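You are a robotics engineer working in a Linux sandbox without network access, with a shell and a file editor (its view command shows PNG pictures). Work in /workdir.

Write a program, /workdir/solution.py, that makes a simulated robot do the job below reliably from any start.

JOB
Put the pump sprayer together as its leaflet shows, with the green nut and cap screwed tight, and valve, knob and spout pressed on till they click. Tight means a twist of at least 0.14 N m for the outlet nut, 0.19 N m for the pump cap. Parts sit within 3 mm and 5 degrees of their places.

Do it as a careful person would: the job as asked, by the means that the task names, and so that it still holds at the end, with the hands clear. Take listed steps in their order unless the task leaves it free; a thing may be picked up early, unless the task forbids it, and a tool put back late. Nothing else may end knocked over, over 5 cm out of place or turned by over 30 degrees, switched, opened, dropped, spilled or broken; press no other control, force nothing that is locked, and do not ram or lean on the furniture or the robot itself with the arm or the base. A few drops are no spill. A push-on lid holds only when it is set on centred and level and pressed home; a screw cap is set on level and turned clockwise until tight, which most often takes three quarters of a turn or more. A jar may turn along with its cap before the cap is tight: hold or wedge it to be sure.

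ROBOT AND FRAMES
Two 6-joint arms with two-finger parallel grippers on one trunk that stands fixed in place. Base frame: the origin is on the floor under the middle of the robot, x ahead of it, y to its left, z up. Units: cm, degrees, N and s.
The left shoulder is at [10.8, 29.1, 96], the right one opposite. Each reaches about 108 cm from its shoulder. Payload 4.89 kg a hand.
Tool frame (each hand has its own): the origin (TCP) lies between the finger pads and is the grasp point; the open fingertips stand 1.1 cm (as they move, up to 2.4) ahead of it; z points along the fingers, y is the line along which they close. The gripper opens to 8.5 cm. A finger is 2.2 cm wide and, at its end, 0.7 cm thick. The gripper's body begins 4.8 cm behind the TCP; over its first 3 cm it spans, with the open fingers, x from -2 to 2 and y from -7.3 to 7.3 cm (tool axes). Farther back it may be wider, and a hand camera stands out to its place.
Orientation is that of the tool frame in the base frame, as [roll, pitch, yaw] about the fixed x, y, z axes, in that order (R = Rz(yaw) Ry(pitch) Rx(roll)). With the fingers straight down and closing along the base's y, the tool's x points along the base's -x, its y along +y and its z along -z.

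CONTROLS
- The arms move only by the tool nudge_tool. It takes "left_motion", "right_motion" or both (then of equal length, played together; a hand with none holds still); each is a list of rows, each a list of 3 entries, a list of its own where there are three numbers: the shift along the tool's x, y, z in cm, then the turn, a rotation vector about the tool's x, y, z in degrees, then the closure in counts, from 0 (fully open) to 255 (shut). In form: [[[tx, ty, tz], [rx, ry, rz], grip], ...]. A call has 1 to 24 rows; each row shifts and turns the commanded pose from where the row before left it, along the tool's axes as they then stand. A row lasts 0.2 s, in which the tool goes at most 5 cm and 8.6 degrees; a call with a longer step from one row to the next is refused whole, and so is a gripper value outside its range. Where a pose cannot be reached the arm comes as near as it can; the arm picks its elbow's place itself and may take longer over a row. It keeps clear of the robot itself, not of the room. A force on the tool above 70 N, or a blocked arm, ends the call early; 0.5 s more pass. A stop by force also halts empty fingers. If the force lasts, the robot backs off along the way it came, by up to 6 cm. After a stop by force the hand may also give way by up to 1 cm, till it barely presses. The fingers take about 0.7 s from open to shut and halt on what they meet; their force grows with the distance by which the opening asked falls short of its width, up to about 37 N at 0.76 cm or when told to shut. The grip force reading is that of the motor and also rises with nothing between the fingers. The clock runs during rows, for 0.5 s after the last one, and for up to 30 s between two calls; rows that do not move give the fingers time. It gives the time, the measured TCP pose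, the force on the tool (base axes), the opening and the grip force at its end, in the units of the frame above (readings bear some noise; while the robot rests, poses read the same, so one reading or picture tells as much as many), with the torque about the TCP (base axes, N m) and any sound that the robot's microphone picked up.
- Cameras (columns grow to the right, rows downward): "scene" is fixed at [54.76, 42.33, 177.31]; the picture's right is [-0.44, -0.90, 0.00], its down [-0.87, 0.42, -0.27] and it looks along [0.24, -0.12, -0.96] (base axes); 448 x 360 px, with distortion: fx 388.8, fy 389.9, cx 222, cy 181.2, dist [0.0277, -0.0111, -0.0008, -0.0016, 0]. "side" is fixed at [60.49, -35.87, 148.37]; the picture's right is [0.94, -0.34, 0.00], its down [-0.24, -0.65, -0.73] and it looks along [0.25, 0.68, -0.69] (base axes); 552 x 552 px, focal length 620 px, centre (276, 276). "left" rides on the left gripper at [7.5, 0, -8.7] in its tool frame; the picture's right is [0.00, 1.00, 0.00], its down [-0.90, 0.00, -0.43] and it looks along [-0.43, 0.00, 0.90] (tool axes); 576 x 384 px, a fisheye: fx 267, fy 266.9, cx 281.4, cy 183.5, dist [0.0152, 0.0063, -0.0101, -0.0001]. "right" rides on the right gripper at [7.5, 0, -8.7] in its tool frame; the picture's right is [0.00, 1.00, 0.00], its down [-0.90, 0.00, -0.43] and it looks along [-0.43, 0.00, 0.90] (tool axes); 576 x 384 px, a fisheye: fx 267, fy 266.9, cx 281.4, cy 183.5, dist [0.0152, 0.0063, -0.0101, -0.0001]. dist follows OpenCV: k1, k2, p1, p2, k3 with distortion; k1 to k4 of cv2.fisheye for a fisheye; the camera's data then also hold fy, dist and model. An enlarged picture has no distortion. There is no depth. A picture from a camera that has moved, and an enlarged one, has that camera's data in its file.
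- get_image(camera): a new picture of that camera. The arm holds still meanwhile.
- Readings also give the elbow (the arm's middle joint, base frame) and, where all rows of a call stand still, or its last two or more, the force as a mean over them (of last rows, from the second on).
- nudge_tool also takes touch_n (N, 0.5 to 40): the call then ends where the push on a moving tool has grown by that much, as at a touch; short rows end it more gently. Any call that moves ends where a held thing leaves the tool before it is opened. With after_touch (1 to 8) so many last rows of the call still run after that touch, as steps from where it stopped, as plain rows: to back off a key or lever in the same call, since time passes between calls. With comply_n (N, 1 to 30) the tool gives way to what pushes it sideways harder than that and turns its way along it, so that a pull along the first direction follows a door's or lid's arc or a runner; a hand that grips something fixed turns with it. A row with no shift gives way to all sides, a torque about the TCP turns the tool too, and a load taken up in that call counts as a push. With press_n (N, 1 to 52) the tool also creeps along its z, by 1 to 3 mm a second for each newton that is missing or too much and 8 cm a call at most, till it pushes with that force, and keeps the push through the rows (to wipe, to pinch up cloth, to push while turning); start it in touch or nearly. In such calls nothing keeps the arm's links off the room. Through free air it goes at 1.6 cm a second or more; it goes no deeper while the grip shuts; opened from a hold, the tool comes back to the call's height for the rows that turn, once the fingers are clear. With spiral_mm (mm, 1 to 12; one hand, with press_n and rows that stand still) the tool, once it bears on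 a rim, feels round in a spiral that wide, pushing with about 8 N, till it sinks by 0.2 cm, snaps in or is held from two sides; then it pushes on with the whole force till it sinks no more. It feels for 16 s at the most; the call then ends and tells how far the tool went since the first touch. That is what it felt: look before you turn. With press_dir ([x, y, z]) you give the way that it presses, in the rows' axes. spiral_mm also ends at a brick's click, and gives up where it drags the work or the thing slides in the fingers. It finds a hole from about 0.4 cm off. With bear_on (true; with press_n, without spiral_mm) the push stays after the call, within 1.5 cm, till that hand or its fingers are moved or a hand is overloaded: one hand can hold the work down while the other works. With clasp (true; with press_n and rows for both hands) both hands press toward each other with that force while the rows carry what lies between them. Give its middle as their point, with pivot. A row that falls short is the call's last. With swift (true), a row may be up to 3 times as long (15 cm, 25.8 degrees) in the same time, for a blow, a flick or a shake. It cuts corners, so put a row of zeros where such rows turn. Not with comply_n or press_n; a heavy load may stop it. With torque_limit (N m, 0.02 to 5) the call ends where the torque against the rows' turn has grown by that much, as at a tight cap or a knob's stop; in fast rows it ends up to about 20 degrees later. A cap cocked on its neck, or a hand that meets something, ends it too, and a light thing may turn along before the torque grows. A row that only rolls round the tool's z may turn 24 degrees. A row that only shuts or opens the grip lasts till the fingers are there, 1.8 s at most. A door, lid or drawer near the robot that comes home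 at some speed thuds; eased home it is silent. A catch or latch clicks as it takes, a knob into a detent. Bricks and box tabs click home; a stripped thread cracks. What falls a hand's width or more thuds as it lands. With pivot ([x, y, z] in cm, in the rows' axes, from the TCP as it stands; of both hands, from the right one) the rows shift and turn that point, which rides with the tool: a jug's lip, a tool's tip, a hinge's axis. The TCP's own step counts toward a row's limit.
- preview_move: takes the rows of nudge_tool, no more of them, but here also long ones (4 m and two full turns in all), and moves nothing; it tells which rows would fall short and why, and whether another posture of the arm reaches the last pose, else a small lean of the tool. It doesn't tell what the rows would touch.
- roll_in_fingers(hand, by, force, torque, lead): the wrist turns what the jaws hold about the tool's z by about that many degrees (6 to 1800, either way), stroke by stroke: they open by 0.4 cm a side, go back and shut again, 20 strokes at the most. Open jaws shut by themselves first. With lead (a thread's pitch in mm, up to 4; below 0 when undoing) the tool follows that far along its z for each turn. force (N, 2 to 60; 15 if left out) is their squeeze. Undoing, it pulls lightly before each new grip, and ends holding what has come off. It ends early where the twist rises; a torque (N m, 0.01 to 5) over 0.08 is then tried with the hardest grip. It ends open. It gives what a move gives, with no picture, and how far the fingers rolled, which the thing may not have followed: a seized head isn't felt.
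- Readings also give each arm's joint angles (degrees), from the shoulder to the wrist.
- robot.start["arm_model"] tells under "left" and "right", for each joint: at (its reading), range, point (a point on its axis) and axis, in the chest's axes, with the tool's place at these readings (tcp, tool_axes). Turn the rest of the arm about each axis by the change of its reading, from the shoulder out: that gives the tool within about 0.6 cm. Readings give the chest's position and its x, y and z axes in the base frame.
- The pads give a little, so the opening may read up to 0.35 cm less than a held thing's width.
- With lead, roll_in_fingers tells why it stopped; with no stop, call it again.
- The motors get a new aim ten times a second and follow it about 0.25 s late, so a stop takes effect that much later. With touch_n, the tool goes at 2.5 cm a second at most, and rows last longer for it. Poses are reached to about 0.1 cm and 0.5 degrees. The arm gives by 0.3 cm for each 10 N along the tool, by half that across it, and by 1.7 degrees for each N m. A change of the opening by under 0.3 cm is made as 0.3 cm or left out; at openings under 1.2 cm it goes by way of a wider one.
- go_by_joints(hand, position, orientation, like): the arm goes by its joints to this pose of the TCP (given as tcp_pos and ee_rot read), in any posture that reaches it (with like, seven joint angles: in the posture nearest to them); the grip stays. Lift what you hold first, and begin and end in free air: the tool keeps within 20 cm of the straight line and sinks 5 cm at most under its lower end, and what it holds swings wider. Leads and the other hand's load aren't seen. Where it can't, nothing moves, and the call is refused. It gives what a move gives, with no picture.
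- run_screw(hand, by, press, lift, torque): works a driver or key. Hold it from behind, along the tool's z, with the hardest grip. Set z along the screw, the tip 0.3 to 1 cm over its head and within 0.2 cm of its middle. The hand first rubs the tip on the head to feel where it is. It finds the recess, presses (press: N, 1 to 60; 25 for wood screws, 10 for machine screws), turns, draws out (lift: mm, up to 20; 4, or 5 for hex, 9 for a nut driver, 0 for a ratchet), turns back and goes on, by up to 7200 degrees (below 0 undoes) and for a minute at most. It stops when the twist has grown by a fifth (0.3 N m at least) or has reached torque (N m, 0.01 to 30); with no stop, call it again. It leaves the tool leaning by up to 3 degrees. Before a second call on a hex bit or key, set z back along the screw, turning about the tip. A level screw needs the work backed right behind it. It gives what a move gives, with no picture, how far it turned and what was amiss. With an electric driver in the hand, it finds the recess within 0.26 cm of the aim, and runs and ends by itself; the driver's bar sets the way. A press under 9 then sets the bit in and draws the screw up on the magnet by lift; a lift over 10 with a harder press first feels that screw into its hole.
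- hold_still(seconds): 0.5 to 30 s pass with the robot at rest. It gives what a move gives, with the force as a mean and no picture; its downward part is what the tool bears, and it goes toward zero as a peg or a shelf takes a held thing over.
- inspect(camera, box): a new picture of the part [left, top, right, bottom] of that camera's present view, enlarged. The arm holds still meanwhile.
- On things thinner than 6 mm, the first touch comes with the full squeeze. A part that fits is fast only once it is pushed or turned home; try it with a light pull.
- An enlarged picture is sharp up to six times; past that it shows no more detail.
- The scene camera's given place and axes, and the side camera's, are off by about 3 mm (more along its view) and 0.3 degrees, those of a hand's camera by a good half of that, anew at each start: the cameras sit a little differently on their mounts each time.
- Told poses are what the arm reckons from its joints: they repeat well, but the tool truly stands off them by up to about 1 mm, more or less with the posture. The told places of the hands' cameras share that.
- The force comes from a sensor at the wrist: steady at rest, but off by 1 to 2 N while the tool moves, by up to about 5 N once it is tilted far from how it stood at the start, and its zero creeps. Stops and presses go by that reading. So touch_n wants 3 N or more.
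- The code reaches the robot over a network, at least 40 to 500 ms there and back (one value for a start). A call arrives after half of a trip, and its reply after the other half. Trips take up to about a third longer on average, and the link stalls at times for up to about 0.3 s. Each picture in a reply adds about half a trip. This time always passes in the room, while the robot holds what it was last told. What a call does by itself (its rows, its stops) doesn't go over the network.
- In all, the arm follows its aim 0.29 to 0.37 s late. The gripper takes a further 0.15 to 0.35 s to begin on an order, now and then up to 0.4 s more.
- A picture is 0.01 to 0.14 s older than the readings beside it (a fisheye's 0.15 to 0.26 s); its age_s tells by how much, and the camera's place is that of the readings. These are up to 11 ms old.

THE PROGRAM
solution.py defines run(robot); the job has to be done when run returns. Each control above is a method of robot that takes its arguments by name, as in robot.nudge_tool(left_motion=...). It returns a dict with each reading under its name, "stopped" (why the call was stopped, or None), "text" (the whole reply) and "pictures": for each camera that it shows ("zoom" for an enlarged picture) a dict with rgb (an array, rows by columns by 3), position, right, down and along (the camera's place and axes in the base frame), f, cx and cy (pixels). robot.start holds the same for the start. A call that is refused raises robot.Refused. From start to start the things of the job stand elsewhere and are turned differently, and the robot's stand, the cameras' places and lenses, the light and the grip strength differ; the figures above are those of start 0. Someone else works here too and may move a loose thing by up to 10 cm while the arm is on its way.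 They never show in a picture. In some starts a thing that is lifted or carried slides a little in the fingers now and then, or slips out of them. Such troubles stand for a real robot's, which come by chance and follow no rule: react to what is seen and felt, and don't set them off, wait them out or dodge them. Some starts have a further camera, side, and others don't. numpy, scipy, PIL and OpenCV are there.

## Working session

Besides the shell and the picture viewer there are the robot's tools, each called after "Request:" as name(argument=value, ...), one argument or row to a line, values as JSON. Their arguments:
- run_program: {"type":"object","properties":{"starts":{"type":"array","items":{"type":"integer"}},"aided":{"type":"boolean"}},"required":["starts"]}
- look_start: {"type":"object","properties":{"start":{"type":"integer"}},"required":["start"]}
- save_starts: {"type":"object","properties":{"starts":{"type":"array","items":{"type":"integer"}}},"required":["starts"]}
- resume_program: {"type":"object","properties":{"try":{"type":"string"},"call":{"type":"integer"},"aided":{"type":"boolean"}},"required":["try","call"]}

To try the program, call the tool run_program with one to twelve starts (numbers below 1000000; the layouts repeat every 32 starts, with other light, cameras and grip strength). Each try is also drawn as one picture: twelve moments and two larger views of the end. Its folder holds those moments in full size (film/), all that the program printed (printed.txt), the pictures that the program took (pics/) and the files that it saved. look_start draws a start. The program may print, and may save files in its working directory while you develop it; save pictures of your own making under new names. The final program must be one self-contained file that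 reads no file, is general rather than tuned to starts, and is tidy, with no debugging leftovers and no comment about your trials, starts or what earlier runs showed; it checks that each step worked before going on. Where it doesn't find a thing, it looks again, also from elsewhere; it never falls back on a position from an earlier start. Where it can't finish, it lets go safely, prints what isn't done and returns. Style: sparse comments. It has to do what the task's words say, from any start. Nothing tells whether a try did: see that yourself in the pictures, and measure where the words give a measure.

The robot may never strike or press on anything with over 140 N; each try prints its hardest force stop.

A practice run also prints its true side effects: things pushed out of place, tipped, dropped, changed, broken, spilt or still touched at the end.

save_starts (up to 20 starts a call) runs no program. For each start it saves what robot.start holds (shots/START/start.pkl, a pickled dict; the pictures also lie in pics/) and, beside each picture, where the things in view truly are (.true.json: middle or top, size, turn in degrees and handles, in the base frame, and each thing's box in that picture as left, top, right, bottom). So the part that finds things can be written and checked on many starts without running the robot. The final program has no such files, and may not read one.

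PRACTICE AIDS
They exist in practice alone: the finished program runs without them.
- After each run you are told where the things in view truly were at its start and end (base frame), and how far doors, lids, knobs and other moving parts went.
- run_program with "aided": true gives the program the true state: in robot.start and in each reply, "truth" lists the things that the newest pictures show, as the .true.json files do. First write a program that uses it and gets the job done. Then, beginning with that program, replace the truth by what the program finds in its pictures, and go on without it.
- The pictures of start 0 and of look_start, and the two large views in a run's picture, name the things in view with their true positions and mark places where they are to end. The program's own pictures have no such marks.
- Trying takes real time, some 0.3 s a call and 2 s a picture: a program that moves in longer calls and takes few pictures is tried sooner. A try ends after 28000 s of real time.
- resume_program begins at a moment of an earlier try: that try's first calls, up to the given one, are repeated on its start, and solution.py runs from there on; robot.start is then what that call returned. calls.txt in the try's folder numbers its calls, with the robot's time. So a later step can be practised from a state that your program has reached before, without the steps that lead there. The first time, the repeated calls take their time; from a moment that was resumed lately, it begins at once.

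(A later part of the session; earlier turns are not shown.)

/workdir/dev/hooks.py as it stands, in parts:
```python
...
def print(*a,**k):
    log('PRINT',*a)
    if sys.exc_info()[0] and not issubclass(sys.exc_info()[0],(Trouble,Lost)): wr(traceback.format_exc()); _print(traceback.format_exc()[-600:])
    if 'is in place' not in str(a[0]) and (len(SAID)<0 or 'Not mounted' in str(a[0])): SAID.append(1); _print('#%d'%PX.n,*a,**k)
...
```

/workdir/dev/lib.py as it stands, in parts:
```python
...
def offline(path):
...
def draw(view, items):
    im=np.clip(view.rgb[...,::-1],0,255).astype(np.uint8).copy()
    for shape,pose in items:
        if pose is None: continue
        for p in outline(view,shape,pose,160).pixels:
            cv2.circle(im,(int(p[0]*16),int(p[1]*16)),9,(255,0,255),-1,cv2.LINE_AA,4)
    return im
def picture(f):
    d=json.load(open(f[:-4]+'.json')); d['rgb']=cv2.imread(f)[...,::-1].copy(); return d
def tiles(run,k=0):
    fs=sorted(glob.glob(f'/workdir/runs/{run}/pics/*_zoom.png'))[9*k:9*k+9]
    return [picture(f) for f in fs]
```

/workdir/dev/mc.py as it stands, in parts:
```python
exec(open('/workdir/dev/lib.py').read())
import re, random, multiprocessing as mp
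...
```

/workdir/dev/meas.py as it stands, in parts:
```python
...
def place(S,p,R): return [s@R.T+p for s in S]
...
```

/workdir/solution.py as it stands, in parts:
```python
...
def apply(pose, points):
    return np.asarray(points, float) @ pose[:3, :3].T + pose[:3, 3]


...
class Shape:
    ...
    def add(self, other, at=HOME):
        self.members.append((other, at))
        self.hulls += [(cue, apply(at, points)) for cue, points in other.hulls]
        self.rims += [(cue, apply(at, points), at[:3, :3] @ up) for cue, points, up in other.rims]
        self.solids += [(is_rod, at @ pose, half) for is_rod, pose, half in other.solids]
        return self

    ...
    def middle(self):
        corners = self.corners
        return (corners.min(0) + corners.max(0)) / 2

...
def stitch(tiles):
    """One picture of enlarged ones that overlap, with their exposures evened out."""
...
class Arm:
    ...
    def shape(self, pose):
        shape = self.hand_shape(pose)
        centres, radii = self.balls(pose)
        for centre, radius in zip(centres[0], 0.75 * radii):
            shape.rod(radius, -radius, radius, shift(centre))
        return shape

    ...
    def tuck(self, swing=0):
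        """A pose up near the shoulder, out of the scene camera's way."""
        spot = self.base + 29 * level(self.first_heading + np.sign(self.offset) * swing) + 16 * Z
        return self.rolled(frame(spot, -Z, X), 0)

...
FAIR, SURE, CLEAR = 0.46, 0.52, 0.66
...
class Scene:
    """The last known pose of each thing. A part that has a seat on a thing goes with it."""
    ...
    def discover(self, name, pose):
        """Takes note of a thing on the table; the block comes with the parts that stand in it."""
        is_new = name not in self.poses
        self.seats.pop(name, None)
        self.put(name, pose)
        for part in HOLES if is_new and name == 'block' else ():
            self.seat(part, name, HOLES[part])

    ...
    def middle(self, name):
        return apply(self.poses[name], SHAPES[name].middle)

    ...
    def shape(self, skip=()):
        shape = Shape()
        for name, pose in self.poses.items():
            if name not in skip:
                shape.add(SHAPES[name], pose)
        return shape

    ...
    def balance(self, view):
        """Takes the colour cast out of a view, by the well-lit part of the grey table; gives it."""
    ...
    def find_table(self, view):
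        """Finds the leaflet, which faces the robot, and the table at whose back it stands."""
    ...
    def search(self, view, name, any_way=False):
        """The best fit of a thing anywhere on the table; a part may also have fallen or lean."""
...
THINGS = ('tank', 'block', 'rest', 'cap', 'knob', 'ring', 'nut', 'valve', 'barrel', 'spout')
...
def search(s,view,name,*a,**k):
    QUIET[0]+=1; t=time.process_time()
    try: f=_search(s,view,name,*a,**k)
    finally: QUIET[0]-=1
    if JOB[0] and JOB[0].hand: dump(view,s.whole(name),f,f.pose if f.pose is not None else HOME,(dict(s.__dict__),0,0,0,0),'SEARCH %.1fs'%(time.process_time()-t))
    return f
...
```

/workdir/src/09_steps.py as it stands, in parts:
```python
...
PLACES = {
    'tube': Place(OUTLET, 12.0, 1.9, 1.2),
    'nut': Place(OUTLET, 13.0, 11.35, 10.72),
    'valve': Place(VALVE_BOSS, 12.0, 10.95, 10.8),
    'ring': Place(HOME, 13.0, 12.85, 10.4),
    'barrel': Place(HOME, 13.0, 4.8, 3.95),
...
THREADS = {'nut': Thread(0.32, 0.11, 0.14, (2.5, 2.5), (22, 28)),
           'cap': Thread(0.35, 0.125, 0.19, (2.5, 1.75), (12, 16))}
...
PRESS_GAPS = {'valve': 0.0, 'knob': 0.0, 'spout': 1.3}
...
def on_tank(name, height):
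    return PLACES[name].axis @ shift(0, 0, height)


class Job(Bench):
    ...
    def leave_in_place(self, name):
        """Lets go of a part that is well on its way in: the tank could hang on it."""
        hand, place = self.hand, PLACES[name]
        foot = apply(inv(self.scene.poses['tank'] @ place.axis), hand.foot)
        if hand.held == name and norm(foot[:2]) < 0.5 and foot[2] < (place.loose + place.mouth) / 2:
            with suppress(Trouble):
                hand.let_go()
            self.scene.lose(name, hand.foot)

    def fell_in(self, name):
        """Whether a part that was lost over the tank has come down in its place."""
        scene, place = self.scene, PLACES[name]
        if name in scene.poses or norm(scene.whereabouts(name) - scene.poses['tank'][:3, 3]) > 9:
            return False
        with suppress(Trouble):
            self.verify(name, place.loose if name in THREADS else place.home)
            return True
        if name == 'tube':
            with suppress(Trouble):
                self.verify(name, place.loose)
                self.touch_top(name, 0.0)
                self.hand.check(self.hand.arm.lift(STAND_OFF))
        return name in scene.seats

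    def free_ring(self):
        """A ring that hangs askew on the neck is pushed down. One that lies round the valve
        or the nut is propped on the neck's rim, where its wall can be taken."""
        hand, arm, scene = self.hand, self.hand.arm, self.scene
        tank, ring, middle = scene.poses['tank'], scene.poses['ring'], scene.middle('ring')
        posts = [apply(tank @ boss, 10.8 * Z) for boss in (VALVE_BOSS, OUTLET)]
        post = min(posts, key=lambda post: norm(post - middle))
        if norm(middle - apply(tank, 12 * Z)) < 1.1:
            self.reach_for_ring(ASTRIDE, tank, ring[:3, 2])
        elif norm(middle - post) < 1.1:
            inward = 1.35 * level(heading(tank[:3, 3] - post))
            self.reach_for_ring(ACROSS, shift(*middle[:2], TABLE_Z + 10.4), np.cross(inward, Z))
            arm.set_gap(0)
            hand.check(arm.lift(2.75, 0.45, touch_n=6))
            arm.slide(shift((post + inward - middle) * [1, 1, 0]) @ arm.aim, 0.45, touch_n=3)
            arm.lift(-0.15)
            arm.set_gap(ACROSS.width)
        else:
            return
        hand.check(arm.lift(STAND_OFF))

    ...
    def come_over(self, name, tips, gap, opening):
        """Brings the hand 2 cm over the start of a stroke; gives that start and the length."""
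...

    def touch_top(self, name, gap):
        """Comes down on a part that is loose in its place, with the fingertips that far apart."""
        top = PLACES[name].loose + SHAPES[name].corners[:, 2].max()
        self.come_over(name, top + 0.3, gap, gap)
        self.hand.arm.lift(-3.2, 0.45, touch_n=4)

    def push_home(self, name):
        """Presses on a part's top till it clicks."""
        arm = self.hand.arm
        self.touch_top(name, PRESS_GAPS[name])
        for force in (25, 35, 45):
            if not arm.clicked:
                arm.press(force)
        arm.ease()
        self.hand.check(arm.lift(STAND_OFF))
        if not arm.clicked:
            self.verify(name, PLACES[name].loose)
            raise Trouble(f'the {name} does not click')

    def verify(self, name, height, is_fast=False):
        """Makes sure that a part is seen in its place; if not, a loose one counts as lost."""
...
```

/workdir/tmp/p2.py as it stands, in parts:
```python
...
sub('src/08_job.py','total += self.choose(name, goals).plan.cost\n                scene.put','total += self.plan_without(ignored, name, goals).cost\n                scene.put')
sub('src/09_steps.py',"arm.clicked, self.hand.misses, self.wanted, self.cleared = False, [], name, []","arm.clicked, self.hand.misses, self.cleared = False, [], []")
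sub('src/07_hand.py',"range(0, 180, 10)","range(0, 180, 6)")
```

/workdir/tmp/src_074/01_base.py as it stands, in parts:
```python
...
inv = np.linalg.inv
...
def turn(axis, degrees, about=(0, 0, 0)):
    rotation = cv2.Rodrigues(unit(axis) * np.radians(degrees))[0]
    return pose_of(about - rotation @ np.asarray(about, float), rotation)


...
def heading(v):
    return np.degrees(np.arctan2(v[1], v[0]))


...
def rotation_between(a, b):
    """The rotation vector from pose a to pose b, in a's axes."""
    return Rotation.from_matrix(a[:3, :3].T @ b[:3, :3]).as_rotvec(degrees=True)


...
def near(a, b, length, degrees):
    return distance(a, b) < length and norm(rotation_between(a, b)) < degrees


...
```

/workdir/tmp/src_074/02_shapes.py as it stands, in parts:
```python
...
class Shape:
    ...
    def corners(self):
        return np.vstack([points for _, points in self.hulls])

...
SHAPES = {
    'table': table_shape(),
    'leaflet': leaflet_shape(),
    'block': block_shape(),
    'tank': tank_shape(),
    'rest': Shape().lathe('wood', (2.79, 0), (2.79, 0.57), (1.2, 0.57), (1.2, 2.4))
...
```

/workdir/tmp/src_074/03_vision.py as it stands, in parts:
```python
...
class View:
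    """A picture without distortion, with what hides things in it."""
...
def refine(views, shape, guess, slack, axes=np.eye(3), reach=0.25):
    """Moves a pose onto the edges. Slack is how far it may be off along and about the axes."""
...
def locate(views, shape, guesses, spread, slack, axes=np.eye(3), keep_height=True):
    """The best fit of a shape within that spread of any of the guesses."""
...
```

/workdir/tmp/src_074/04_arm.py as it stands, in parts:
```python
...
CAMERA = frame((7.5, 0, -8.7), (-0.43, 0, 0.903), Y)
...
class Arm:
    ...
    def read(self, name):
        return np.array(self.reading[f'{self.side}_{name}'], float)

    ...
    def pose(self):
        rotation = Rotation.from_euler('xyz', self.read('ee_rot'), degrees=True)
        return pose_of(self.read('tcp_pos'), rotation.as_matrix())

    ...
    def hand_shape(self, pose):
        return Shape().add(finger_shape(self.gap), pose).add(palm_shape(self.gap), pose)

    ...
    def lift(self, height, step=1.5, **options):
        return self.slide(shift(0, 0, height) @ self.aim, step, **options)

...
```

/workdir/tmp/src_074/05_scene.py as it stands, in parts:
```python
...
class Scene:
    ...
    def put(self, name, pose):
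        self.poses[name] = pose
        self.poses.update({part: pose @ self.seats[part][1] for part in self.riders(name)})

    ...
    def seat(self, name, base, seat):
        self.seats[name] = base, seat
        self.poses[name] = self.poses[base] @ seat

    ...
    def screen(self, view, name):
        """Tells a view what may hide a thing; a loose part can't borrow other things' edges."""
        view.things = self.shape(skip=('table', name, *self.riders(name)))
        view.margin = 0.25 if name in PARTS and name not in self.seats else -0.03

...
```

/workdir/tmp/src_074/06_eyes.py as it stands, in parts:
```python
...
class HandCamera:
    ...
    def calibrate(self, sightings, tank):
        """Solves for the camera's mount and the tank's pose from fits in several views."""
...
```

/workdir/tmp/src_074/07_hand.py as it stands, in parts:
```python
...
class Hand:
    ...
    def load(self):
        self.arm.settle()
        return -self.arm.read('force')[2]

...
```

```bash
cd /workdir && python3 - <<'E'
import re
p='src/09_steps.py'
s=open(p).read()
old=s[s.index("        with suppress(Trouble):\n            self.verify(name, place.loose if name in THREADS else place.home)"):s.index("    def free_ring")]
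new='''        try:
            self.verify(name, place.loose if name in THREADS else place.home)
        except Trouble:
            return False
        return True

'''
s=s.replace(old,new)
old=s[s.index("    def touch_top"):s.index("        for force in (25, 35, 45):")]
new='''    def push_home(self, name):
        """Presses on a part's top with the fingertips till it clicks."""
        arm, gap = self.hand.arm, PRESS_GAPS[name]
        top = PLACES[name].loose + SHAPES[name].corners[:, 2].max()
        self.come_over(name, top + 0.3, gap, gap)
        arm.lift(-3.2, 0.45, touch_n=4)
'''
s=s.replace(old,new)
open(p,'w').write(s)
E
diff tmp/src_074/09_steps.py src/09_steps.py | tail -20; cat dev/lib.py; cat dev/hooks.py; sed -n 1,100p runs/074_start414/calls.txt | cut -c1-150; ls runs/074_start414
```

```text
84,85c100,101
<     def ease_down(self):
<         """Pushes a ring that hangs askew on the neck down, a fingertip on its high side."""
---
>     def reach_for_ring(self, grip, pose, way):
>         """Lowers the fingers to a grip on the tank, or till they touch, lined up that way."""
87,89c103,105
<         tank, slope = scene.poses['tank'], unit(scene.poses['ring'][:3, 2] * [1, 1, 0])
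<         tools = pinches(ASTRIDE, 0, tank)
<         tool = hand.cheapest(tools, ASTRIDE.width, 'ring', 3 * np.abs(tools[:, :3, 0] @ slope)).tool
---
>         tank, tools = scene.poses['tank'], pinches(grip, 0, pose)
>         askew = np.abs(tools[:, :3, 0] @ unit(way * [1, 1, 0]))
>         tool = hand.cheapest(tools, grip.width, 'ring', 3 * askew).tool
93c109
<         arm.set_gap(ASTRIDE.width)
---
>         arm.set_gap(grip.width)
100d115
<         hand.check(arm.lift(STAND_OFF))
import glob,sys,pickle,json,os,time
sys.path[:0]=['/workdir','/workdir/dev']
for f in sorted(glob.glob('/workdir/src/*.py'))+['/workdir/dev/dbg.py']: exec(compile(open(f).read(),f,'exec'))
from mont import mont
from util import load
np.set_printoptions(precision=2,suppress=True,linewidth=160)
def offline(path):
    st=pickle.load(open(path,'rb'))
    class RB: pass
    rb=RB(); rb.start=dict(st['start'],pictures={k:dict(f=f,cx=cx,cy=cy,rgb=np.zeros(sh,np.uint8)) for k,(f,cx,cy,sh) in st['lens'].items()})
    for s,(aim,c,*_) in zip(('left','right'),st['arms']):
        rb.start.update({s+'_tcp_pos':aim[:3,3],s+'_ee_rot':Rotation.from_matrix(aim[:3,:3]).as_euler('xyz',degrees=True),s+'_finger_gap':8.5*(1-c/255)})
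    j=Job(rb); j.scene.__dict__.update(st['scene'])
    for a,v in zip(j.arms,st['arms']): a.first_heading=v[2]
    j.hand=h=Hand(rb,j.arms[st['side']=='right'],j.scene); h.held,h.hold,h.width=st['held']
    return j,h,j.scene
def unflat(d):
    s=Shape(); s.__dict__.update(d); s.members=[(unflat(m),a) for m,a in d['members']]; return s
def shot(path):
    d,name,shape,*args,pose=pickle.load(open(path,'rb'))
    v=View.__new__(View); v.margin=-.03; v.__dict__.update(d); v.rgb=cv2.imdecode(d['rgb'],1).astype(np.float32); v.robot,v.things=unflat(d['robot']),unflat(d['things'])
    return v,name,unflat(shape),args,pose
def draw(view, items):
    im=np.clip(view.rgb[...,::-1],0,255).astype(np.uint8).copy()
    for shape,pose in items:
        if pose is None: continue
        for p in outline(view,shape,pose,160).pixels:
            cv2.circle(im,(int(p[0]*16),int(p[1]*16)),9,(255,0,255),-1,cv2.LINE_AA,4)
    return im
def picture(f):
    d=json.load(open(f[:-4]+'.json')); d['rgb']=cv2.imread(f)[...,::-1].copy(); return d
def tiles(run,k=0):
    fs=sorted(glob.glob(f'/workdir/runs/{run}/pics/*_zoom.png'))[9*k:9*k+9]
    return [picture(f) for f in fs]

# ======== dev hooks
import sys, pickle, base64, os, traceback, time
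np.set_printoptions(precision=2,suppress=True,linewidth=170)
_print=print
LOGF=[None]; SAID=[]
def wr(*a):
    if LOGF[0] is None: LOGF[0]=open('log.txt','w')
    _print(*a,file=LOGF[0],flush=True)
def log(*a): wr('#%d t%.0f'%(PX.n,PX.t),*a)
def print(*a,**k):
    log('PRINT',*a)
    if sys.exc_info()[0] and not issubclass(sys.exc_info()[0],(Trouble,Lost)): wr(traceback.format_exc()); _print(traceback.format_exc()[-600:])
    if 'is in place' not in str(a[0]) and (len(SAID)<0 or 'Not mounted' in str(a[0])): SAID.append(1); _print('#%d'%PX.n,*a,**k)
class Proxy:
    def __init__(s,rb,n=0): s.rb=rb; s.n=n; s.start=rb.start; s.Refused=rb.Refused; s.truth={}; s.t=0; s.note(rb.start)
    def note(s,r):
        for t in r.get('truth',[]) or []:
            k=t['name'].split()[-1]; o=s.truth.get(k)
            s.truth[k]=dict(t,n=s.n)
    def __getattr__(s,k):
        f=getattr(s.rb,k)
        def g(**kw):
            r=f(**kw); s.n+=1; s.t=r.get('t',s.t); s.note(r)
            extra=[l for l in r.get('text','').split('\n') if l.split(':')[0] not in r and not l.startswith(('left_','right_','chest'))] if k not in('inspect','get_image') else []
            if r.get('stopped') or extra or r.get('heard'): wr('   #%d t%.0f %s: %s %s %s'%(s.n,s.t,k,(r.get('stopped') or '').split('; the commanded')[0].replace('the force on the tool changed by as much as was asked','touch').replace('stopped in ',''),r.get('heard') or '',' '.join(extra)[:260]))
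            return r
        return g
PX=None; SHOT=[0]; JOB=[None]
def tr(name):
    t=PX.truth.get(name)
    return '' if not t else 'truth@%d %s tilt %s yaw %s'%(t['n'],t['centre'],t.get('tilt'),t.get('yaw'))
def draw(view, items, scale=1):
    im=np.clip(view.rgb[...,::-1],0,255).astype(np.uint8).copy()
    for shape,pose in items:
        if pose is None: continue
        for p in outline(view,shape,pose,160).pixels:
            cv2.circle(im,(int(p[0]*16),int(p[1]*16)),9,(255,0,255),-1,cv2.LINE_AA,4)
    return im
def flat(s): return dict(s.__dict__,members=[(flat(m),a) for m,a in s.members])
def shape_name(shape): return next((k for k,v in SHAPES.items() if v is shape or shape.members and v is shape.members[0][0]),'work')
def dump(view,shape,f,g,args,kind='fit',axes=np.eye(3)):
    name=shape_name(shape)
    SHOT[0]+=1; tag='v%04d_%02d_%s'%(PX.n,SHOT[0]%100,name)
    cv2.imwrite(tag+'.jpg',draw(view,[(shape,f.pose)]),[cv2.IMWRITE_JPEG_QUALITY,80])
    pickle.dump((dict(view.__dict__,cache={},rgb=cv2.imencode('.jpg',np.clip(view.rgb,0,255).astype(np.uint8),[cv2.IMWRITE_JPEG_QUALITY,97])[1],robot=flat(view.robot),things=flat(view.things)),name,flat(shape),*args,f.pose),open(tag+'.pkl','wb'))
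    if kind is None: return
    if f.pose is not None: log('  '+kind,tag,'%.2f'%f.score,'d',(apply(f.pose,shape.middle)-apply(g,shape.middle))@axes,'r',(g[:3,:3]@rotation_between(g,f.pose)@axes).round(1))
    else: log('  '+kind,tag,'none')
_locate,_refine=locate,refine
QUIET=[0]; DEPTH=[0]
def locate(views,shape,guesses,spread,slack,axes=np.eye(3),keep_height=True):
    DEPTH[0]+=1
    try: f=_locate(views,shape,guesses,spread,slack,axes,keep_height)
    finally: DEPTH[0]-=1
    if views[0].size[0]<700 and not QUIET[0]:
        dump(views[0],shape,f,guesses[len(guesses)//2] if len(guesses)>10 else guesses[0],(guesses,spread,slack,axes,keep_height),'fit',axes)
    return f
def refine(views,shape,guess,slack,*a,**k):
    f=_refine(views,shape,guess,slack,*a,**k)
    if not DEPTH[0] and not QUIET[0]: dump(views[0],shape,f,guess,([guess],0,slack,np.eye(3),True),'VERIFY')
    return f
def save_state(tag,job):
    h=job.hand
    st=dict(n=PX.n,scene=dict(job.scene.__dict__),white=job.overhead.white,side=h.arm.side,cam=(h.camera.white,h.camera.mount),tag=tag,
            held=(h.held,h.hold,h.width),arms=[(a.aim,a.closure,a.first_heading,a.clicked) for a in job.arms],
            start={k:v for k,v in PX.start.items() if k in('arm_model','chest position')},
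            lens={k:(p['f'],p['cx'],p['cy'],p['rgb'].shape) for k,p in PX.start['pictures'].items()})
    pickle.dump(st,open('state_%s.pkl'%tag,'wb')); log('saved',tag)
def load_state(robot,blob,cls):
    global PX
    st=pickle.loads(base64.b64decode(blob))
    PX=Proxy(robot,st['n']); s=dict(robot.start); s.update(st['start'])
    if 'left_tcp_pos' not in s: s.update(robot.hold_still(seconds=0.5)); PX.n+=1
    s['pictures']={k:dict(f=f,cx=cx,cy=cy,rgb=np.zeros(sh,np.uint8)) for k,(f,cx,cy,sh) in st['lens'].items()}
    PX.start=s; job=cls(PX)
    for a,v in zip(job.arms,st['arms']): a.aim,a.closure,a.first_heading,a.clicked=v
    job.scene.__dict__.update(st['scene'])
    job.overhead.white=st['white']
    job.hand=h=Hand(PX,job.arms[st['side']=='right'],job.scene); h.camera.white,h.camera.mount=st['cam']; h.held,h.hold,h.width=st['held']
    job.tag=st['tag']
    return job
_follow=Arm.follow
def follow(s,poses,**k):
    h=JOB[0].hand if JOB[0] else None
    if h and h.held and len(poses)>3 and not k:
        z=[p[2,3] for p in (s.aim,*poses)]; ex=max(z)-max(z[0],z[-1])
        log('carry',h.held,len(poses),'z %.0f %.0f %.0f'%(z[0],max(z),z[-1]),'HIGH %.0f'%ex if ex>6 else '')
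        if ex>6: pickle.dump((s.aim,poses[-1]),open('high_%d.pkl'%PX.n,'wb')); save_state('high%d'%PX.n,JOB[0])
    return _follow(s,poses,**k)
Arm.follow=follow
1 1.9 s nudge_tool
2 4.3 s nudge_tool
3 4.4 s inspect
4 4.6 s inspect
5 4.8 s inspect
6 5.0 s inspect
7 5.2 s inspect
8 5.4 s inspect
9 5.6 s inspect
10 5.8 s inspect
11 5.9 s inspect
12 32.0 s nudge_tool
13 33.1 s hold_still
14 33.2 s inspect
15 34.5 s hold_still
16 34.6 s inspect
17 38.7 s nudge_tool
18 39.8 s hold_still
19 40.0 s inspect
20 43.5 s nudge_tool
21 44.6 s hold_still
22 44.8 s inspect
23 48.3 s nudge_tool
24 49.4 s hold_still
25 49.6 s inspect
26 52.7 s nudge_tool
27 57.8 s nudge_tool
28 58.9 s hold_still
29 59.1 s inspect
30 60.5 s nudge_tool
31 62.6 s nudge_tool
32 63.9 s nudge_tool
33 65.8 s nudge_tool
34 69.3 s nudge_tool
35 70.4 s hold_still
36 70.6 s inspect
37 72.1 s nudge_tool
38 73.2 s nudge_tool
39 74.3 s hold_still
40 75.4 s hold_still
41 80.9 s nudge_tool
42 81.8 s nudge_tool
43 82.8 s nudge_tool
44 84.1 s nudge_tool
45 85.6 s nudge_tool
46 86.7 s hold_still
47 86.8 s inspect
48 89.9 s nudge_tool
49 91.0 s hold_still
50 91.1 s inspect
51 94.8 s nudge_tool
52 96.0 s hold_still
53 96.1 s inspect
54 102.1 s nudge_tool
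55 103.2 s nudge_tool
56 104.4 s hold_still
57 104.5 s inspect
58 105.7 s nudge_tool
59 107.0 s nudge_tool
60 108.3 s nudge_tool
61 109.5 s hold_still
62 109.6 s inspect
63 113.3 s nudge_tool
64 114.4 s hold_still
65 114.5 s inspect
66 118.3 s nudge_tool
67 119.4 s hold_still
68 119.5 s inspect
69 126.1 s nudge_tool
70 127.2 s nudge_tool
71 128.3 s hold_still
72 128.5 s inspect
73 129.9 s hold_still
74 130.1 s inspect
75 133.4 s nudge_tool
76 134.6 s hold_still
77 134.7 s inspect
78 139.8 s nudge_tool
79 140.9 s hold_still
80 141.1 s inspect
81 144.6 s nudge_tool
82 145.7 s hold_still
83 145.8 s inspect
84 156.8 s nudge_tool
85 157.9 s hold_still
86 158.0 s inspect
87 161.7 s nudge_tool
88 162.8 s hold_still
89 162.9 s inspect
90 167.0 s nudge_tool
91 168.2 s hold_still
92 168.3 s inspect
93 174.1 s nudge_tool
94 176.0 s nudge_tool
95 177.1 s hold_still
96 177.3 s inspect
97 189.2 s nudge_tool
98 190.4 s hold_still
99 190.5 s inspect
100 195.6 s nudge_tool
calls.txt
film
film.png
pics
printed.txt
solution.py
```

```bash
cd /workdir && cat src/06_eyes.py && grep -n "def calibrate" -A48 src/07_hand.py && grep -n "def screen" -A25 src/05_scene.py && grep -n "def refine" -A60 src/03_vision.py
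```

```text
# ---------------------------------------------------------------- cameras

class Overhead:
    """The scene camera, enlarged tile by tile."""

    def __init__(self, robot, arms):
        self.robot, self.arms, self.white = robot, arms, 1.0
        self.size = np.array(robot.start['pictures']['scene']['rgb'].shape[1::-1])

    def view(self):
        tile, tiles = np.round(self.size / 2.8), []
        for cell in sorted(itertools.product((0, 0.5, 1), repeat=2), key=lambda c: -c.count(0.5)):
            corner = np.round((self.size - tile) * cell)
            box = np.r_[corner, corner + tile].astype(int).tolist()
            tiles.append(self.robot.inspect(camera='scene', box=box)['pictures']['zoom'])
        view = View(stitch(tiles), self.white)
        for arm in self.arms:
            view.robot.add(arm.shape(arm.pose))
        return view


class HandCamera:
    def __init__(self, robot, arm):
        self.robot, self.arm = robot, arm
        self.white, self.mount = 1.0, np.zeros(6)
        lens = robot.start['pictures'][arm.side]
        self.focal, self.centre = lens['f'], np.array([lens['cx'], lens['cy']])
        self.size = np.array(lens['rgb'].shape[1::-1])

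    def view(self, points, border=12):
        """A view of these points, as large as it can be."""
        self.arm.settle()
        local = apply(inv(self.arm.pose @ CAMERA), points)
        off_axis = np.radians(angle(local, Z))[:, None]
        pixels = np.clip(self.centre + self.focal * off_axis * unit(local[:, :2]), 0, self.size)
        half = np.clip(np.ptp(pixels, axis=0).max() / 2 + border, 50, self.size[1] / 2)
        middle = np.clip((pixels.min(0) + pixels.max(0)) / 2, half, self.size - half)
        box = np.r_[middle - half, middle + half].astype(int).tolist()
        picture = self.robot.inspect(camera=self.arm.side, box=box)['pictures']['zoom']
        view = View(picture, self.white, self.mount)
        view.robot = self.arm.hand_shape(self.arm.pose)
        return view

    def calibrate(self, sightings, tank):
        """Solves for the camera's mount and the tank's pose from fits in several views."""
        marks = np.vstack([circle(5.6, 10.4, 6), circle(1.6, 13, 4), circle(6.2, 5, 3),
                           *(apply(boss, circle(0.5, 12, 3)) for boss in (OUTLET, VALVE_BOSS))])
        seen = [view.project(apply(pose, marks)) for view, pose in sightings]
        spread = np.r_[[0.3] * 3, [0.3] * 3, 9, 9, 90, [0.03] * 3 * len(sightings)]

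        def placed(unknown):
            return shift(*unknown[6:8], 0) @ tank @ turn(Z, unknown[8])

        def misses(unknown):
            parts = [unknown / spread]
            for (view, _), pixels, slip in zip(sightings, seen, unknown[9:].reshape(-1, 3)):
                view.pose = shift(slip) @ view.told @ twist(unknown[:6])
                parts.append((view.project(apply(placed(unknown), marks)) - pixels).ravel())
            return np.concatenate(parts)

        unknown = least_squares(misses, np.zeros(len(spread)), x_scale=spread, loss='soft_l1').x
        self.mount = unknown[:6]
        return placed(unknown), np.sqrt(np.mean(misses(unknown)[len(spread):] ** 2))
239:    def calibrate(self):
240-        """Looks at the tank from several sides, to learn how the camera sits on the hand."""
241-        scene, sightings = self.scene, []
242-        self.arm.set_gap(FULL_GAP)
243-        for roll, away in ((0, 16), (-95, 9), (0, 8), (95, 9)):
244-            with suppress(NoWay):
245-                self.travel(self.viewpoint(apply(scene.poses['tank'], (0, 0, 11)), [away], roll))
246-            if not sightings:
247-                view = self.camera.view(scene.poses['tank'][:3, 3] + circle(30, 0))
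248-                view.things = scene.shape(skip=('table',))
249-                self.camera.white = self.camera.white * scene.balance(view)
250-            view = self.camera.view(apply(scene.poses['tank'], circle(7.3, 10.4)))
251-            scene.screen(view, 'tank')
252-            guesses = [scene.poses['tank'] @ turn(Z, yaw) for yaw in (-6, -3, 0, 3, 6)]
253-            fit = locate([view], SHAPES['tank'], guesses, 2.0, (1, 1, 0.5, 0.6, 0.6, 5))
254-            if fit.score < 0.5:
255-                raise Trouble('the tank is not where it was')
256-            sightings.append((view, fit.pose))
257-        tank, miss = self.camera.calibrate(sightings, scene.poses['tank'])
258-        if miss > 2.5:
259-            raise Trouble('the views of the tank disagree')
260-        scene.correct('tank', tank)
261-
262-    def best_put(self, name, goals, hold, width, rise=2.0, bound=np.inf):
263-        """The best pose of the tool that brings a part, so held, to one of the goals."""
264-        yaws = spins((0,) if name == 'spout' else AROUND)
265-        poses = self.scene.poses[goals.base] @ goals.poses[:, None] @ yaws
266-        tools = (poses @ inv(hold)).reshape(-1, 4, 4)
267-        able = workable(tools)
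268-        extra = np.repeat(goals.costs, len(yaws))[able] + awkward(tools[able])
269-        return self.cheapest(tools[able], width + LEEWAY, name, extra, rise, bound=bound)
270-
271-    def shunned(self, tools):
272-        """A cost for poses like those from which a part was missed before."""
273-        return sum(3 * (np.abs(tools - miss)[:, :3].max(1) < (0.35, 0.35, 0.35, 1.0)).all(1)
274-                   for miss in self.misses)
275-
276-    def plan(self, name, part, choices, goals=None, rise=2.0):
277-        """The best of the choices to take a part, so that it can go on to one of the goals."""
278-        best = NO_PLAN
279-        for tools, width, cost in choices:
280-            extra = cost + awkward(tools) + self.shunned(tools)
281-            cost, tool, _ = self.cheapest(tools, width + LEEWAY, name, extra, rise, bound=best.cost)
282-            if goals and tool is not None:
283-                hold = inv(tool) @ part
284-                cost += self.best_put(name, goals, hold, width, bound=best.cost - cost).cost
285-            if cost < best.cost:
286-                best = Plan(cost, tool, width)
287-        return best
129:    def screen(self, view, name):
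130-        """Tells a view what may hide a thing; a loose part can't borrow other things' edges."""
131-        view.things = self.shape(skip=('table', name, *self.riders(name)))
132-        view.margin = 0.25 if name in PARTS and name not in self.seats else -0.03
133-
134-    def highest(self, names=None, skip=()):
135-        names = names or set(self.poses) - {'table', 'leaflet', *skip}
136-        return max(apply(self.poses[name], SHAPES[name].corners)[:, 2].max() for name in names)
137-
138-    def middle(self, name):
139-        return apply(self.poses[name], SHAPES[name].middle)
140-
141-    def gap(self, name, points):
142-        return SHAPES[name].gap(apply(inv(self.poses[name]), points))
143-
144-    def shape(self, skip=()):
145-        shape = Shape()
146-        for name, pose in self.poses.items():
147-            if name not in skip:
148-                shape.add(SHAPES[name], pose)
149-        return shape
150-
151-    def clearance(self, points, radii=0.0, skip=()):
152-        """The distance from each ball to the nearest thing, up to 4 cm."""
153-        flat = points.reshape(-1, 3)
154-        radii = np.broadcast_to(radii, points.shape[:-1]).ravel()
192:def refine(views, shape, guess, slack, axes=np.eye(3), reach=0.25):
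193-    """Moves a pose onto the edges. Slack is how far it may be off along and about the axes."""
194-    pivot = pose_of(apply(guess, shape.middle), axes)
195-    move, pose = np.zeros(6), guess
196-    prior = np.diag(1 / np.square(np.asarray(slack, float)))
197-    for narrowing in (1, 0.7, 0.45, 0.3, 0.15, 0.1, 0.1):
198-        slopes, offsets, weights, widths, shares = [], [], [], [], []
199-        for view in views:
200-            line = outline(view, shape, pose)
201-            shares.append(line.share)
202-            if len(line.points) < 8:
203-                continue
204-            width = max(1.5, reach * narrowing * view.scale(pivot[:3, 3]))
205-            offset, clarity = find_edges(view, line, width)
206-            placed = apply(pose, line.points)
207-            depth = (placed - view.eye) @ view.pose[:3, 2]
208-            inward = -((line.pixels - view.centre) * line.normals).sum(1)
209-            push = np.c_[line.normals * view.focal, inward] / depth[:, None] @ view.pose[:3, :3].T
210-            swing = np.radians(np.cross(placed - pivot[:3, 3], push))
211-            slopes.append(np.c_[push @ axes, swing @ axes])
212-            offsets.append(offset)
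213-            weights.append(clarity)
214-            widths.append(np.full(len(offset), width))
215-        if not slopes:
216-            return NO_FIT
217-        slopes = np.vstack(slopes)
218-        offsets, weights, widths = map(np.concatenate, (offsets, weights, widths))
219-        step = np.zeros(6)
220-        for _ in range(4):
221-            miss = offsets - slopes @ step
222-            weight = 0.3 * (weights / (1 + (3 * miss / widths) ** 2)) ** 2
223-            step = np.linalg.solve(slopes.T * weight @ slopes + prior,
224-                                   slopes.T @ (weight * offsets) - prior @ move)
225-        move = move + step
226-        pose = pivot @ twist(move) @ inv(pivot) @ guess
227-    found = np.abs(offsets - slopes @ step) < max(1.2, 0.035 * view.scale(pivot[:3, 3]))
228-    return Fit(pose, np.mean(found * ramp(weights, 0.1, 0.4)) * min(1, 0.5 + max(shares)))
229-
230-
231-def sweep(view, shape, guess, spread, density):
232-    """Slides a pose's outline over the picture; gives the scores, and the pixels for each step."""
233-    scale = view.scale(apply(guess, shape.middle))
234-    step = max(1, round(scale / density))
235-    line = outline(view, shape, guess, 110)
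236-    if line.share < 0.2:
237-        return np.zeros((1, 1)), step
238-    span = int(min(spread * scale / step, 150)) + 1
239-    score = np.zeros((2 * span + 1, 2 * span + 1), np.float32)
240-    for cue in set(line.cues):
241-        padded = np.pad(view.slopes(cue, step), ((span, span + 1), (span, span + 1), (0, 0)))
242-        rows = line.cues == cue
243-        cells = np.round(line.pixels[rows] / step).astype(int)
244-        for (u, v), (a, b) in zip(cells, line.normals[rows]):
245-            window = padded[v:v + len(score), u:u + len(score)]
246-            agreement = window[..., 0] * a + window[..., 1] * b
247-            score += np.abs(agreement) if cue == 'edge' else np.maximum(agreement, -0.3)
248-    return score / len(line.points) * min(1, 0.5 + line.share), step
249-
250-
251-def match(views, shape, guess, spread, keep_height=True, detail=30):
252-    """The best score that a pose gets within that spread, and the pose moved there."""
```

```bash
cd /workdir && ls runs/074_start414/pics | head -60 | tr '\n' ' '; cat runs/074_start414/pics/$(ls runs/074_start414/pics | grep json | sed -n 16p); sed -n 1,60p src/03_vision.py; ls runs/078_start414 runs/079_start414 | head -60; grep -n "def balance" -A16 src/05_scene.py
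```

```text
000_left.json 000_left.png 000_right.json 000_right.png 000_scene.json 000_scene.png 000_side.json 000_side.png 003_zoom.json 003_zoom.png 004_zoom.json 004_zoom.png 005_zoom.json 005_zoom.png 006_zoom.json 006_zoom.png 007_zoom.json 007_zoom.png 009_zoom.json 009_zoom.png 010_zoom.json 010_zoom.png 011_zoom.json 011_zoom.png 012_zoom.json 012_zoom.png 016_zoom.json 016_zoom.png 018_zoom.json 018_zoom.png 022_zoom.json 022_zoom.png 026_zoom.json 026_zoom.png 029_zoom.json 029_zoom.png 035_zoom.json 035_zoom.png 044_zoom.json 044_zoom.png 058_zoom.json 058_zoom.png 061_zoom.json 061_zoom.png 065_zoom.json 065_zoom.png 070_zoom.json 070_zoom.png 076_zoom.json 076_zoom.png 080_zoom.json 080_zoom.png 083_zoom.json 083_zoom.png 088_zoom.json 088_zoom.png 090_zoom.json 090_zoom.png 094_zoom.json 094_zoom.png {"position": [79.64, 25.46, 100.71], "right": [-0.9888, -0.1495, -0.0023], "down": [-0.1358, 0.8914, 0.4325], "along": [-0.0627, 0.4279, -0.9016], "f": 617.9, "cx": 287.5, "cy": 369.3, "age_s": 0.17}

# ---------------------------------------------------------------- vision

# hue, its tolerance, and the saturation from which a colour counts
COLOURS = {'green': (121, 28, 0.16), 'yellow': (53, 9, 0.35), 'orange': (21, 9, 0.3),
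           'red': (2, 10, 0.25), 'blue': (214, 25, 0.2), 'wood': (36, 10, 0.25),
           'brass': (42, 14, 0.35)}

Outline = namedtuple('Outline', 'points pixels normals cues share')
Fit = namedtuple('Fit', 'pose score')
NO_FIT = Fit(None, 0.0)


def cue_map(cue, rgb):
    """An image that is higher inside what has this cue than around it."""
    if cue in COLOURS:
        hue, tolerance, least = COLOURS[cue]
        hues, saturation, value = cv2.split(cv2.cvtColor(np.maximum(rgb, 0), cv2.COLOR_RGB2HSV))
        saturation = saturation * value / (value + 8)
        strength = ramp(saturation, 0.6 * least, least + 0.25)
        if cue == 'brass':  # has the hue of wood, but is more saturated
            strength += ramp(saturation, 0.62, 0.85)
        likeness = ramp(np.abs(wrap(hues - hue)), 1.3 * tolerance, 0.7 * tolerance)
        return (likeness * strength)[..., None]
    if cue == 'edge':
        return np.log(np.maximum(rgb, 0) + 6) * 1.5
    light = np.log(np.maximum(rgb.mean(-1, keepdims=True), 0) + 6)
    return light * 2 if cue == 'light' else -light


def stitch(tiles):
    """One picture of enlarged ones that overlap, with their exposures evened out."""
    focal = tiles[0]['f']
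    warps = [np.array([[1, 0, -t['cx']], [0, 1, -t['cy']]]) * focal / t['f'] for t in tiles]
    low = np.min([warp[:, 2] for warp in warps], 0)
    high = np.max([warp @ [*t['rgb'].shape[1::-1], 1] for warp, t in zip(warps, tiles)], 0)
    width, height = (high - low).astype(int)
    whole, filled = np.zeros((height, width, 3), np.float32), np.zeros((height, width), bool)
    for warp, tile in zip(warps, tiles):
        warp[:, 2] -= low
        padded = np.dstack([tile['rgb'], np.ones(tile['rgb'].shape[:2])]).astype(np.float32)
        placed = cv2.warpAffine(padded, warp, (width, height))
        rgb, covered = placed[..., :3], placed[..., 3] > 0.99
        shared = covered & filled
        if shared.any():
            rgb = rgb * whole[shared].mean() / rgb[shared].mean()
        whole[covered & ~filled] = rgb[covered & ~filled]
        filled |= covered
    return dict(tiles[0], rgb=whole, cx=-low[0], cy=-low[1])


class View:
    """A picture without distortion, with what hides things in it."""

    def __init__(self, picture, white=1.0, mount=np.zeros(6)):
        self.rgb = (picture['rgb'] / white).astype(np.float32)
        self.focal, self.centre = picture['f'], np.array([picture['cx'], picture['cy']])
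        self.size = np.array(self.rgb.shape[1::-1])
        self.told = frame(picture['position'], picture['along'], np.array(picture['right']))
runs/078_start414:
calls.txt
film
film.png
log.txt
pics
printed.txt
solution.py
state_cal.pkl
state_tube.pkl
v0016_01_tank.jpg
v0016_01_tank.pkl
v0019_02_tank.jpg
v0019_02_tank.pkl
v0022_03_tank.jpg
v0022_03_tank.pkl
v0025_04_tank.jpg
v0025_04_tank.pkl
v0029_05_block.jpg
v0029_05_block.pkl
v0029_06_tube.jpg
v0029_06_tube.pkl
v0036_07_tube.jpg
v0036_07_tube.pkl
v0036_08_tank.jpg
v0036_08_tank.pkl
v0049_09_tank.jpg
v0049_09_tank.pkl
v0049_10_tube.jpg
v0049_10_tube.pkl

runs/079_start414:
calls.txt
film
film.png
log.txt
pics
printed.txt
solution.py
state_tube.pkl
v0047_01_tank.jpg
v0047_01_tank.pkl
v0047_02_tube.jpg
v0047_02_tube.pkl
v0049_03_tank.jpg
v0049_03_tank.pkl
v0049_04_tube.jpg
v0049_04_tube.pkl
173:    def balance(self, view):
174-        """Takes the colour cast out of a view, by the well-lit part of the grey table; gives it."""
175-        points = self.table_points(1.5, 2)
176-        colours = view.sample(view.project(points[view.shows(points)])[None])[0]
177-        colour = np.median(colours[colours.mean(1) > np.percentile(colours.mean(1), 40)], 0)
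178-        white = colour / colour.mean()
179-        view.rgb, view.cache = view.rgb / white, {}
180-        return white
181-
182-    def find_table(self, view):
183-        """Finds the leaflet, which faces the robot, and the table at whose back it stands."""
184-        def fit(name, pose, yaws, spread):
185-            guesses = [pose @ turn(Z, yaw) for yaw in yaws]
186-            return locate([view], SHAPES[name], guesses, spread, FLAT)
187-
188-        ahead = view.on_plane(view.size / 2, TABLE_Z)[:2]
189-        spots = ahead + list(itertools.product(range(-60, 61, 20), repeat=2))
```

```bash
cd /workdir && cat runs/078_start414/log.txt | cut -c1-160; cat runs/079_start414/log.txt | cut -c1-160; cat > tmp/v414.py <<'E'
exec(open('/workdir/dev/lib.py').read())
j,h,sc=offline('runs/078_start414/state_cal.pkl')
st=pickle.load(open('runs/078_start414/state_cal.pkl','rb'))
white,mount=st['cam']; print(white,mount)
P='runs/074_start414/pics/%03d_zoom.png'
sight=[]
for k in (18,22,26,29):
    view=View(picture(P%k),white); view.robot=h.arm.hand_shape(view.told@inv(CAMERA))
    sc.screen(view,'tank')
    g=[sc.poses['tank']@turn(Z,y) for y in (-6,-3,0,3,6)]
    fit=locate([view],SHAPES['tank'],g,2.0,(1,1,.5,.6,.6,5)); print(k,fit.score,fit.pose[:3,3],heading(fit.pose[:3,0]))
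    sight.append((view,fit.pose))
tank,miss=h.camera.calibrate(sight,sc.poses['tank']); print(miss,h.camera.mount,tank[:3,3],heading(tank[:3,0]))
sc.put('tank',tank)
ims=[]
for k in (58,61,65,70):
    view=View(picture(P%k),white,h.camera.mount); view.robot=h.arm.hand_shape(view.told@inv(CAMERA))
    name,height='tube',1.2
    sc.seats.pop(name,None); sc.put(name,sc.poses['tank']@on_tank(name,height))
    seen=j.sight('tank',view); sc.seat(name,'tank',on_tank(name,height))
    sc.screen(view,name); seat=sc.poses[name]; play=.04
    fit=refine([view],SHAPES[name],seat,(play,play,.2,1,1,5),reach=.2+play)
    print(k,seen,sc.poses['tank'][:3,3],heading(sc.poses['tank'][:3,0]),'%.2f'%fit.score,fit.pose[:3,3]-seat[:3,3],rotation_between(seat,fit.pose),near(fit.pose,seat,.3,5))
    ims.append(draw(view,[(SHAPES['tank'],sc.poses['tank']),(SHAPES[name],fit.pose)]))
cv2.imwrite('tmp/v414.png',np.vstack([np.hstack([cv2.resize(i,(500,500)) for i in ims[:2]]),np.hstack([cv2.resize(i,(500,500)) for i in ims[2:]])]))
E
python3 tmp/v414.py; grep -n "^def near" -A6 src/01_base.py
```

```text
#11 t4 survey cpu 23 {'tank': [0.2, 0.7], 'block': [0.4, 0.7], 'rest': [0.2, 0.5], 'cap': [0.2, 0.6], 'knob': [0.3, 0.5], 'ring': [0.3, 0.4], 'nut': [0.3, 0.5],
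#16 t35   fit v0016_01_tank 0.83 d [-0.27 -0.32 -0.08] r [-0.   0.1  5.7]
#19 t41   fit v0019_02_tank 0.81 d [-0.2  -0.39 -0.11] r [-0.   0.   5.7]
#22 t46   fit v0022_03_tank 0.84 d [-0.26 -0.3  -0.09] r [0.  0.1 5.7]
#25 t50   fit v0025_04_tank 0.88 d [-0.15 -0.25 -0.09] r [0.  0.1 5.6]
#25 t50 mount [-0.03  0.08 -0.05 -0.05  0.01  0.01]
#25 t50 saved cal
#25 t50 plan tube 2.73 mount  tilt 20 roll -60 cpu 1.3
#29 t60   fit v0029_05_block 0.84 d [-0.12 -0.1   0.  ] r [-0.  0. -0.]
#29 t60   fit v0029_06_tube 0.90 d [-0.01  0.02  0.01] r [ 0.1  0.2 -0. ]
#29 t60 take tube [77.54 45.98 79.11] tilt 0 truth@29 [77.7, 45.9, 79.1] tilt 0 yaw -86.0
#32 t65 carry tube 6 z 86 94 94 
#33 t67 took tube 1.67 1.7 30.8 [-0.3  1.4 -0.6]
#33 t67 carry tube 13 z 94 99 99 
#36 t72   fit v0036_07_tube 0.89 d [ 0.03 -0.03  0.02] r [ 0.5 -0.1 -0.2]
#36 t72   fit v0036_08_tank 0.80 d [-0.01 -0.01 -0.  ] r [-0. -0.  0.]
#42 t79 load 0.8
#42 t79 lower from [-4.58 -0.04 12.38] truth@42 [74.4, 34.9, 90.3] tilt 0 yaw -160.0
#44 t85 lowered to [-4.59 -0.    1.54] [ 0.6  1.7 -1.3]
#49 t90   fit v0049_09_tank 0.76 d [-0.06  0.04 -0.  ] r [-0.  -0.  -0.4]
#49 t90   VERIFY v0049_10_tube 0.86 d [-0.    0.01 -0.  ] r [-0.5 -0.1 -0.1]
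#49 t90 done tube cpu 3 truth@49 [74.4, 35.1, 79.1] tilt 0 yaw -159.0 truth@49 [80.6, 30.6, 78.5] tilt 0 yaw -35.0
#49 t90 saved tube
#47 t87   fit v0047_01_tank 0.75 d [-0.04  0.06 -0.  ] r [-0.  -0.  -0.7]
#47 t87   VERIFY v0047_02_tube 0.87 d [0.   0.01 0.02] r [-0.7 -0.  -0. ]
#49 t88   fit v0049_03_tank 0.74 d [ 0. -0. -0.] r [-0. -0. -0.]
#49 t88   VERIFY v0049_04_tube 0.87 d [0.   0.01 0.02] r [-0.6 -0.  -0. ]
#49 t88 done tube cpu 1 truth@49 [74.5, 35.1, 79.1] tilt 0 yaw -160.0 truth@49 [80.6, 30.6, 78.5] tilt 0 yaw -36.0
#49 t88 saved tube
[1.01 1.01 0.98] [-0.03  0.08 -0.05 -0.05  0.01  0.01]
18 0.8323116555188614 [78.05 32.3  71.91] -35.01694382035611
22 0.8054042361019708 [78.13 32.22 71.91] -35.029585267148526
26 0.8410140182548729 [78.07 32.32 71.92] -34.968215193697766
29 0.8698871833724693 [78.15 32.36 71.91] -35.04400100395782
0.07704275039623075 [-0.02  0.07 -0.05 -0.06  0.01  0.01] [78.14 32.29 72.  ] -35.0144991365273
58 True [78.1 32.4 72. ] -35.830230145265624 0.87 [ 0.   -0.05  0.01] [-0.45 -0.33 -0.06] True
61 True [78.14 32.39 72.  ] -35.774863653471996 0.84 [ 0.01 -0.06 -0.03] [-0.48 -0.45 -0.1 ] True
65 True [78.16 32.39 72.  ] -35.347746791402315 0.92 [-0.02 -0.06  0.04] [-0.72 -0.23 -0.01] True
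70 True [78.14 32.38 72.  ] -35.830521344002264 0.97 [ 0.02 -0.05 -0.04] [-0.29 -0.55 -0.17] True
107:def near(a, b, length, degrees):
108-    return distance(a, b) < length and norm(rotation_between(a, b)) < degrees
109-
110-
111-def straight(a, b, step=4.5):
112-    """Evenly spaced poses on the straight way from a to b, without a itself."""
113-    way, spin = b[:3, 3] - a[:3, 3], rotation_between(a, b)
```

```bash
cd /workdir && cat > tmp/v414b.py <<'E'
exec(open('/workdir/dev/lib.py').read())
j,h,sc0=offline('runs/078_start414/state_cal.pkl')
view=View(stitch(tiles('074_start414')),1.0)
for arm in j.arms: view.robot.add(arm.shape(arm.tuck()))
sc=Scene(); print(sc.find_table(view)); print(sc.balance(view))
for name in THINGS:
    if name not in sc.poses:
        fit=sc.search(view,name,any_way=name=='spout')
        print(name,'%.2f'%fit.score, apply(fit.pose,SHAPES[name].middle), sc0.middle(name))
        if fit.score>SURE: sc.discover(name,fit.pose)
print({k:(sc.middle(k).round(1).tolist(),sc0.middle(k).round(1).tolist()) for k in sc.poses})
v=View(picture('runs/074_start414/pics/016_zoom.png'),1.0); v.robot=h.arm.hand_shape(v.told@inv(CAMERA)); v.things=sc.shape(skip=('table',)); print(sc.balance(v))
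E
python3 tmp/v414b.py; cat runs/074_start414/calls.txt | sed -n 100,135p | tr '\n' ';'; diff <(sed -n '/def verify/,/def stand_clear/p' runs/074_start414/solution.py) <(sed -n '/def verify/,/def stand_clear/p' src/09_steps.py)
```

```text
True
[1.05 1.   0.96]
tank 0.84 [80.95 31.17 78.5 ] [80.58 30.59 78.5 ]
block 0.69 [84.27 47.05 75.75] [83.91 46.49 75.75]
rest 0.86 [72.44 19.77 73.2 ] [72.08 19.22 73.2 ]
cap 0.83 [62.99 31.89 73.55] [62.63 31.33 73.55]
knob 0.87 [84.88 11.   73.5 ] [84.52 10.44 73.5 ]
ring 0.68 [81.28  2.41 72.4 ] [80.92  1.85 72.4 ]
nut 0.83 [89.16 -1.44 73.45] [88.8  -2.   73.45]
valve 0.73 [67.89  7.01 73.25] [67.53  6.45 73.25]
barrel 0.86 [73.29 55.09 76.95] [72.93 54.53 76.95]
spout 0.78 [96.4  23.47 72.85] [96.04 22.91 72.85]
{'table': ([90.9, 25.2, 72.0], [90.5, 24.7, 72.0]), 'leaflet': ([109.4, 23.3, 85.1], [109.0, 22.7, 85.1]), 'tank': ([80.9, 31.2, 78.5], [80.6, 30.6, 78.5]), 'block': ([84.3, 47.1, 75.8], [83.9, 46.5, 75.8]), 'tube': ([78.0, 46.6, 79.1], [77.7, 46.1, 79.1]), 'plunger': ([84.5, 47.1, 80.1], [84.1, 46.5, 80.1]), 'rest': ([72.4, 19.8, 73.2], [72.1, 19.2, 73.2]), 'cap': ([63.0, 31.9, 73.6], [62.6, 31.3, 73.6]), 'knob': ([84.9, 11.0, 73.5], [84.5, 10.4, 73.5]), 'ring': ([81.3, 2.4, 72.4], [80.9, 1.8, 72.4]), 'nut': ([89.2, -1.4, 73.5], [88.8, -2.0, 73.5]), 'valve': ([67.9, 7.0, 73.2], [67.5, 6.5, 73.2]), 'barrel': ([73.3, 55.1, 77.0], [72.9, 54.5, 77.0]), 'spout': ([96.4, 23.5, 72.9], [96.0, 22.9, 72.9])}
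[1.01 1.01 0.98]
100 195.6 s nudge_tool;101 196.7 s hold_still;102 196.8 s inspect;103 200.3 s nudge_tool;104 201.5 s hold_still;105 201.6 s inspect;106 210.6 s hold_still;107 210.7 s inspect;108 215.2 s nudge_tool;109 216.3 s hold_still;110 216.5 s inspect;111 220.4 s nudge_tool;112 221.5 s hold_still;113 221.6 s inspect;114 227.3 s nudge_tool;115 229.3 s nudge_tool;116 230.5 s hold_still;117 230.6 s inspect;118 242.4 s nudge_tool;119 243.5 s hold_still;120 243.7 s inspect;121 247.7 s nudge_tool;122 248.9 s hold_still;123 249.0 s inspect;124 254.9 s nudge_tool;125 256.1 s hold_still;126 256.2 s inspect;127 259.7 s nudge_tool;128 260.8 s hold_still;129 261.0 s inspect;130 272.7 s nudge_tool;131 272.8 s inspect;132 272.9 s inspect;133 273.2 s inspect;134 273.4 s inspect;135 273.6 s inspect;
```

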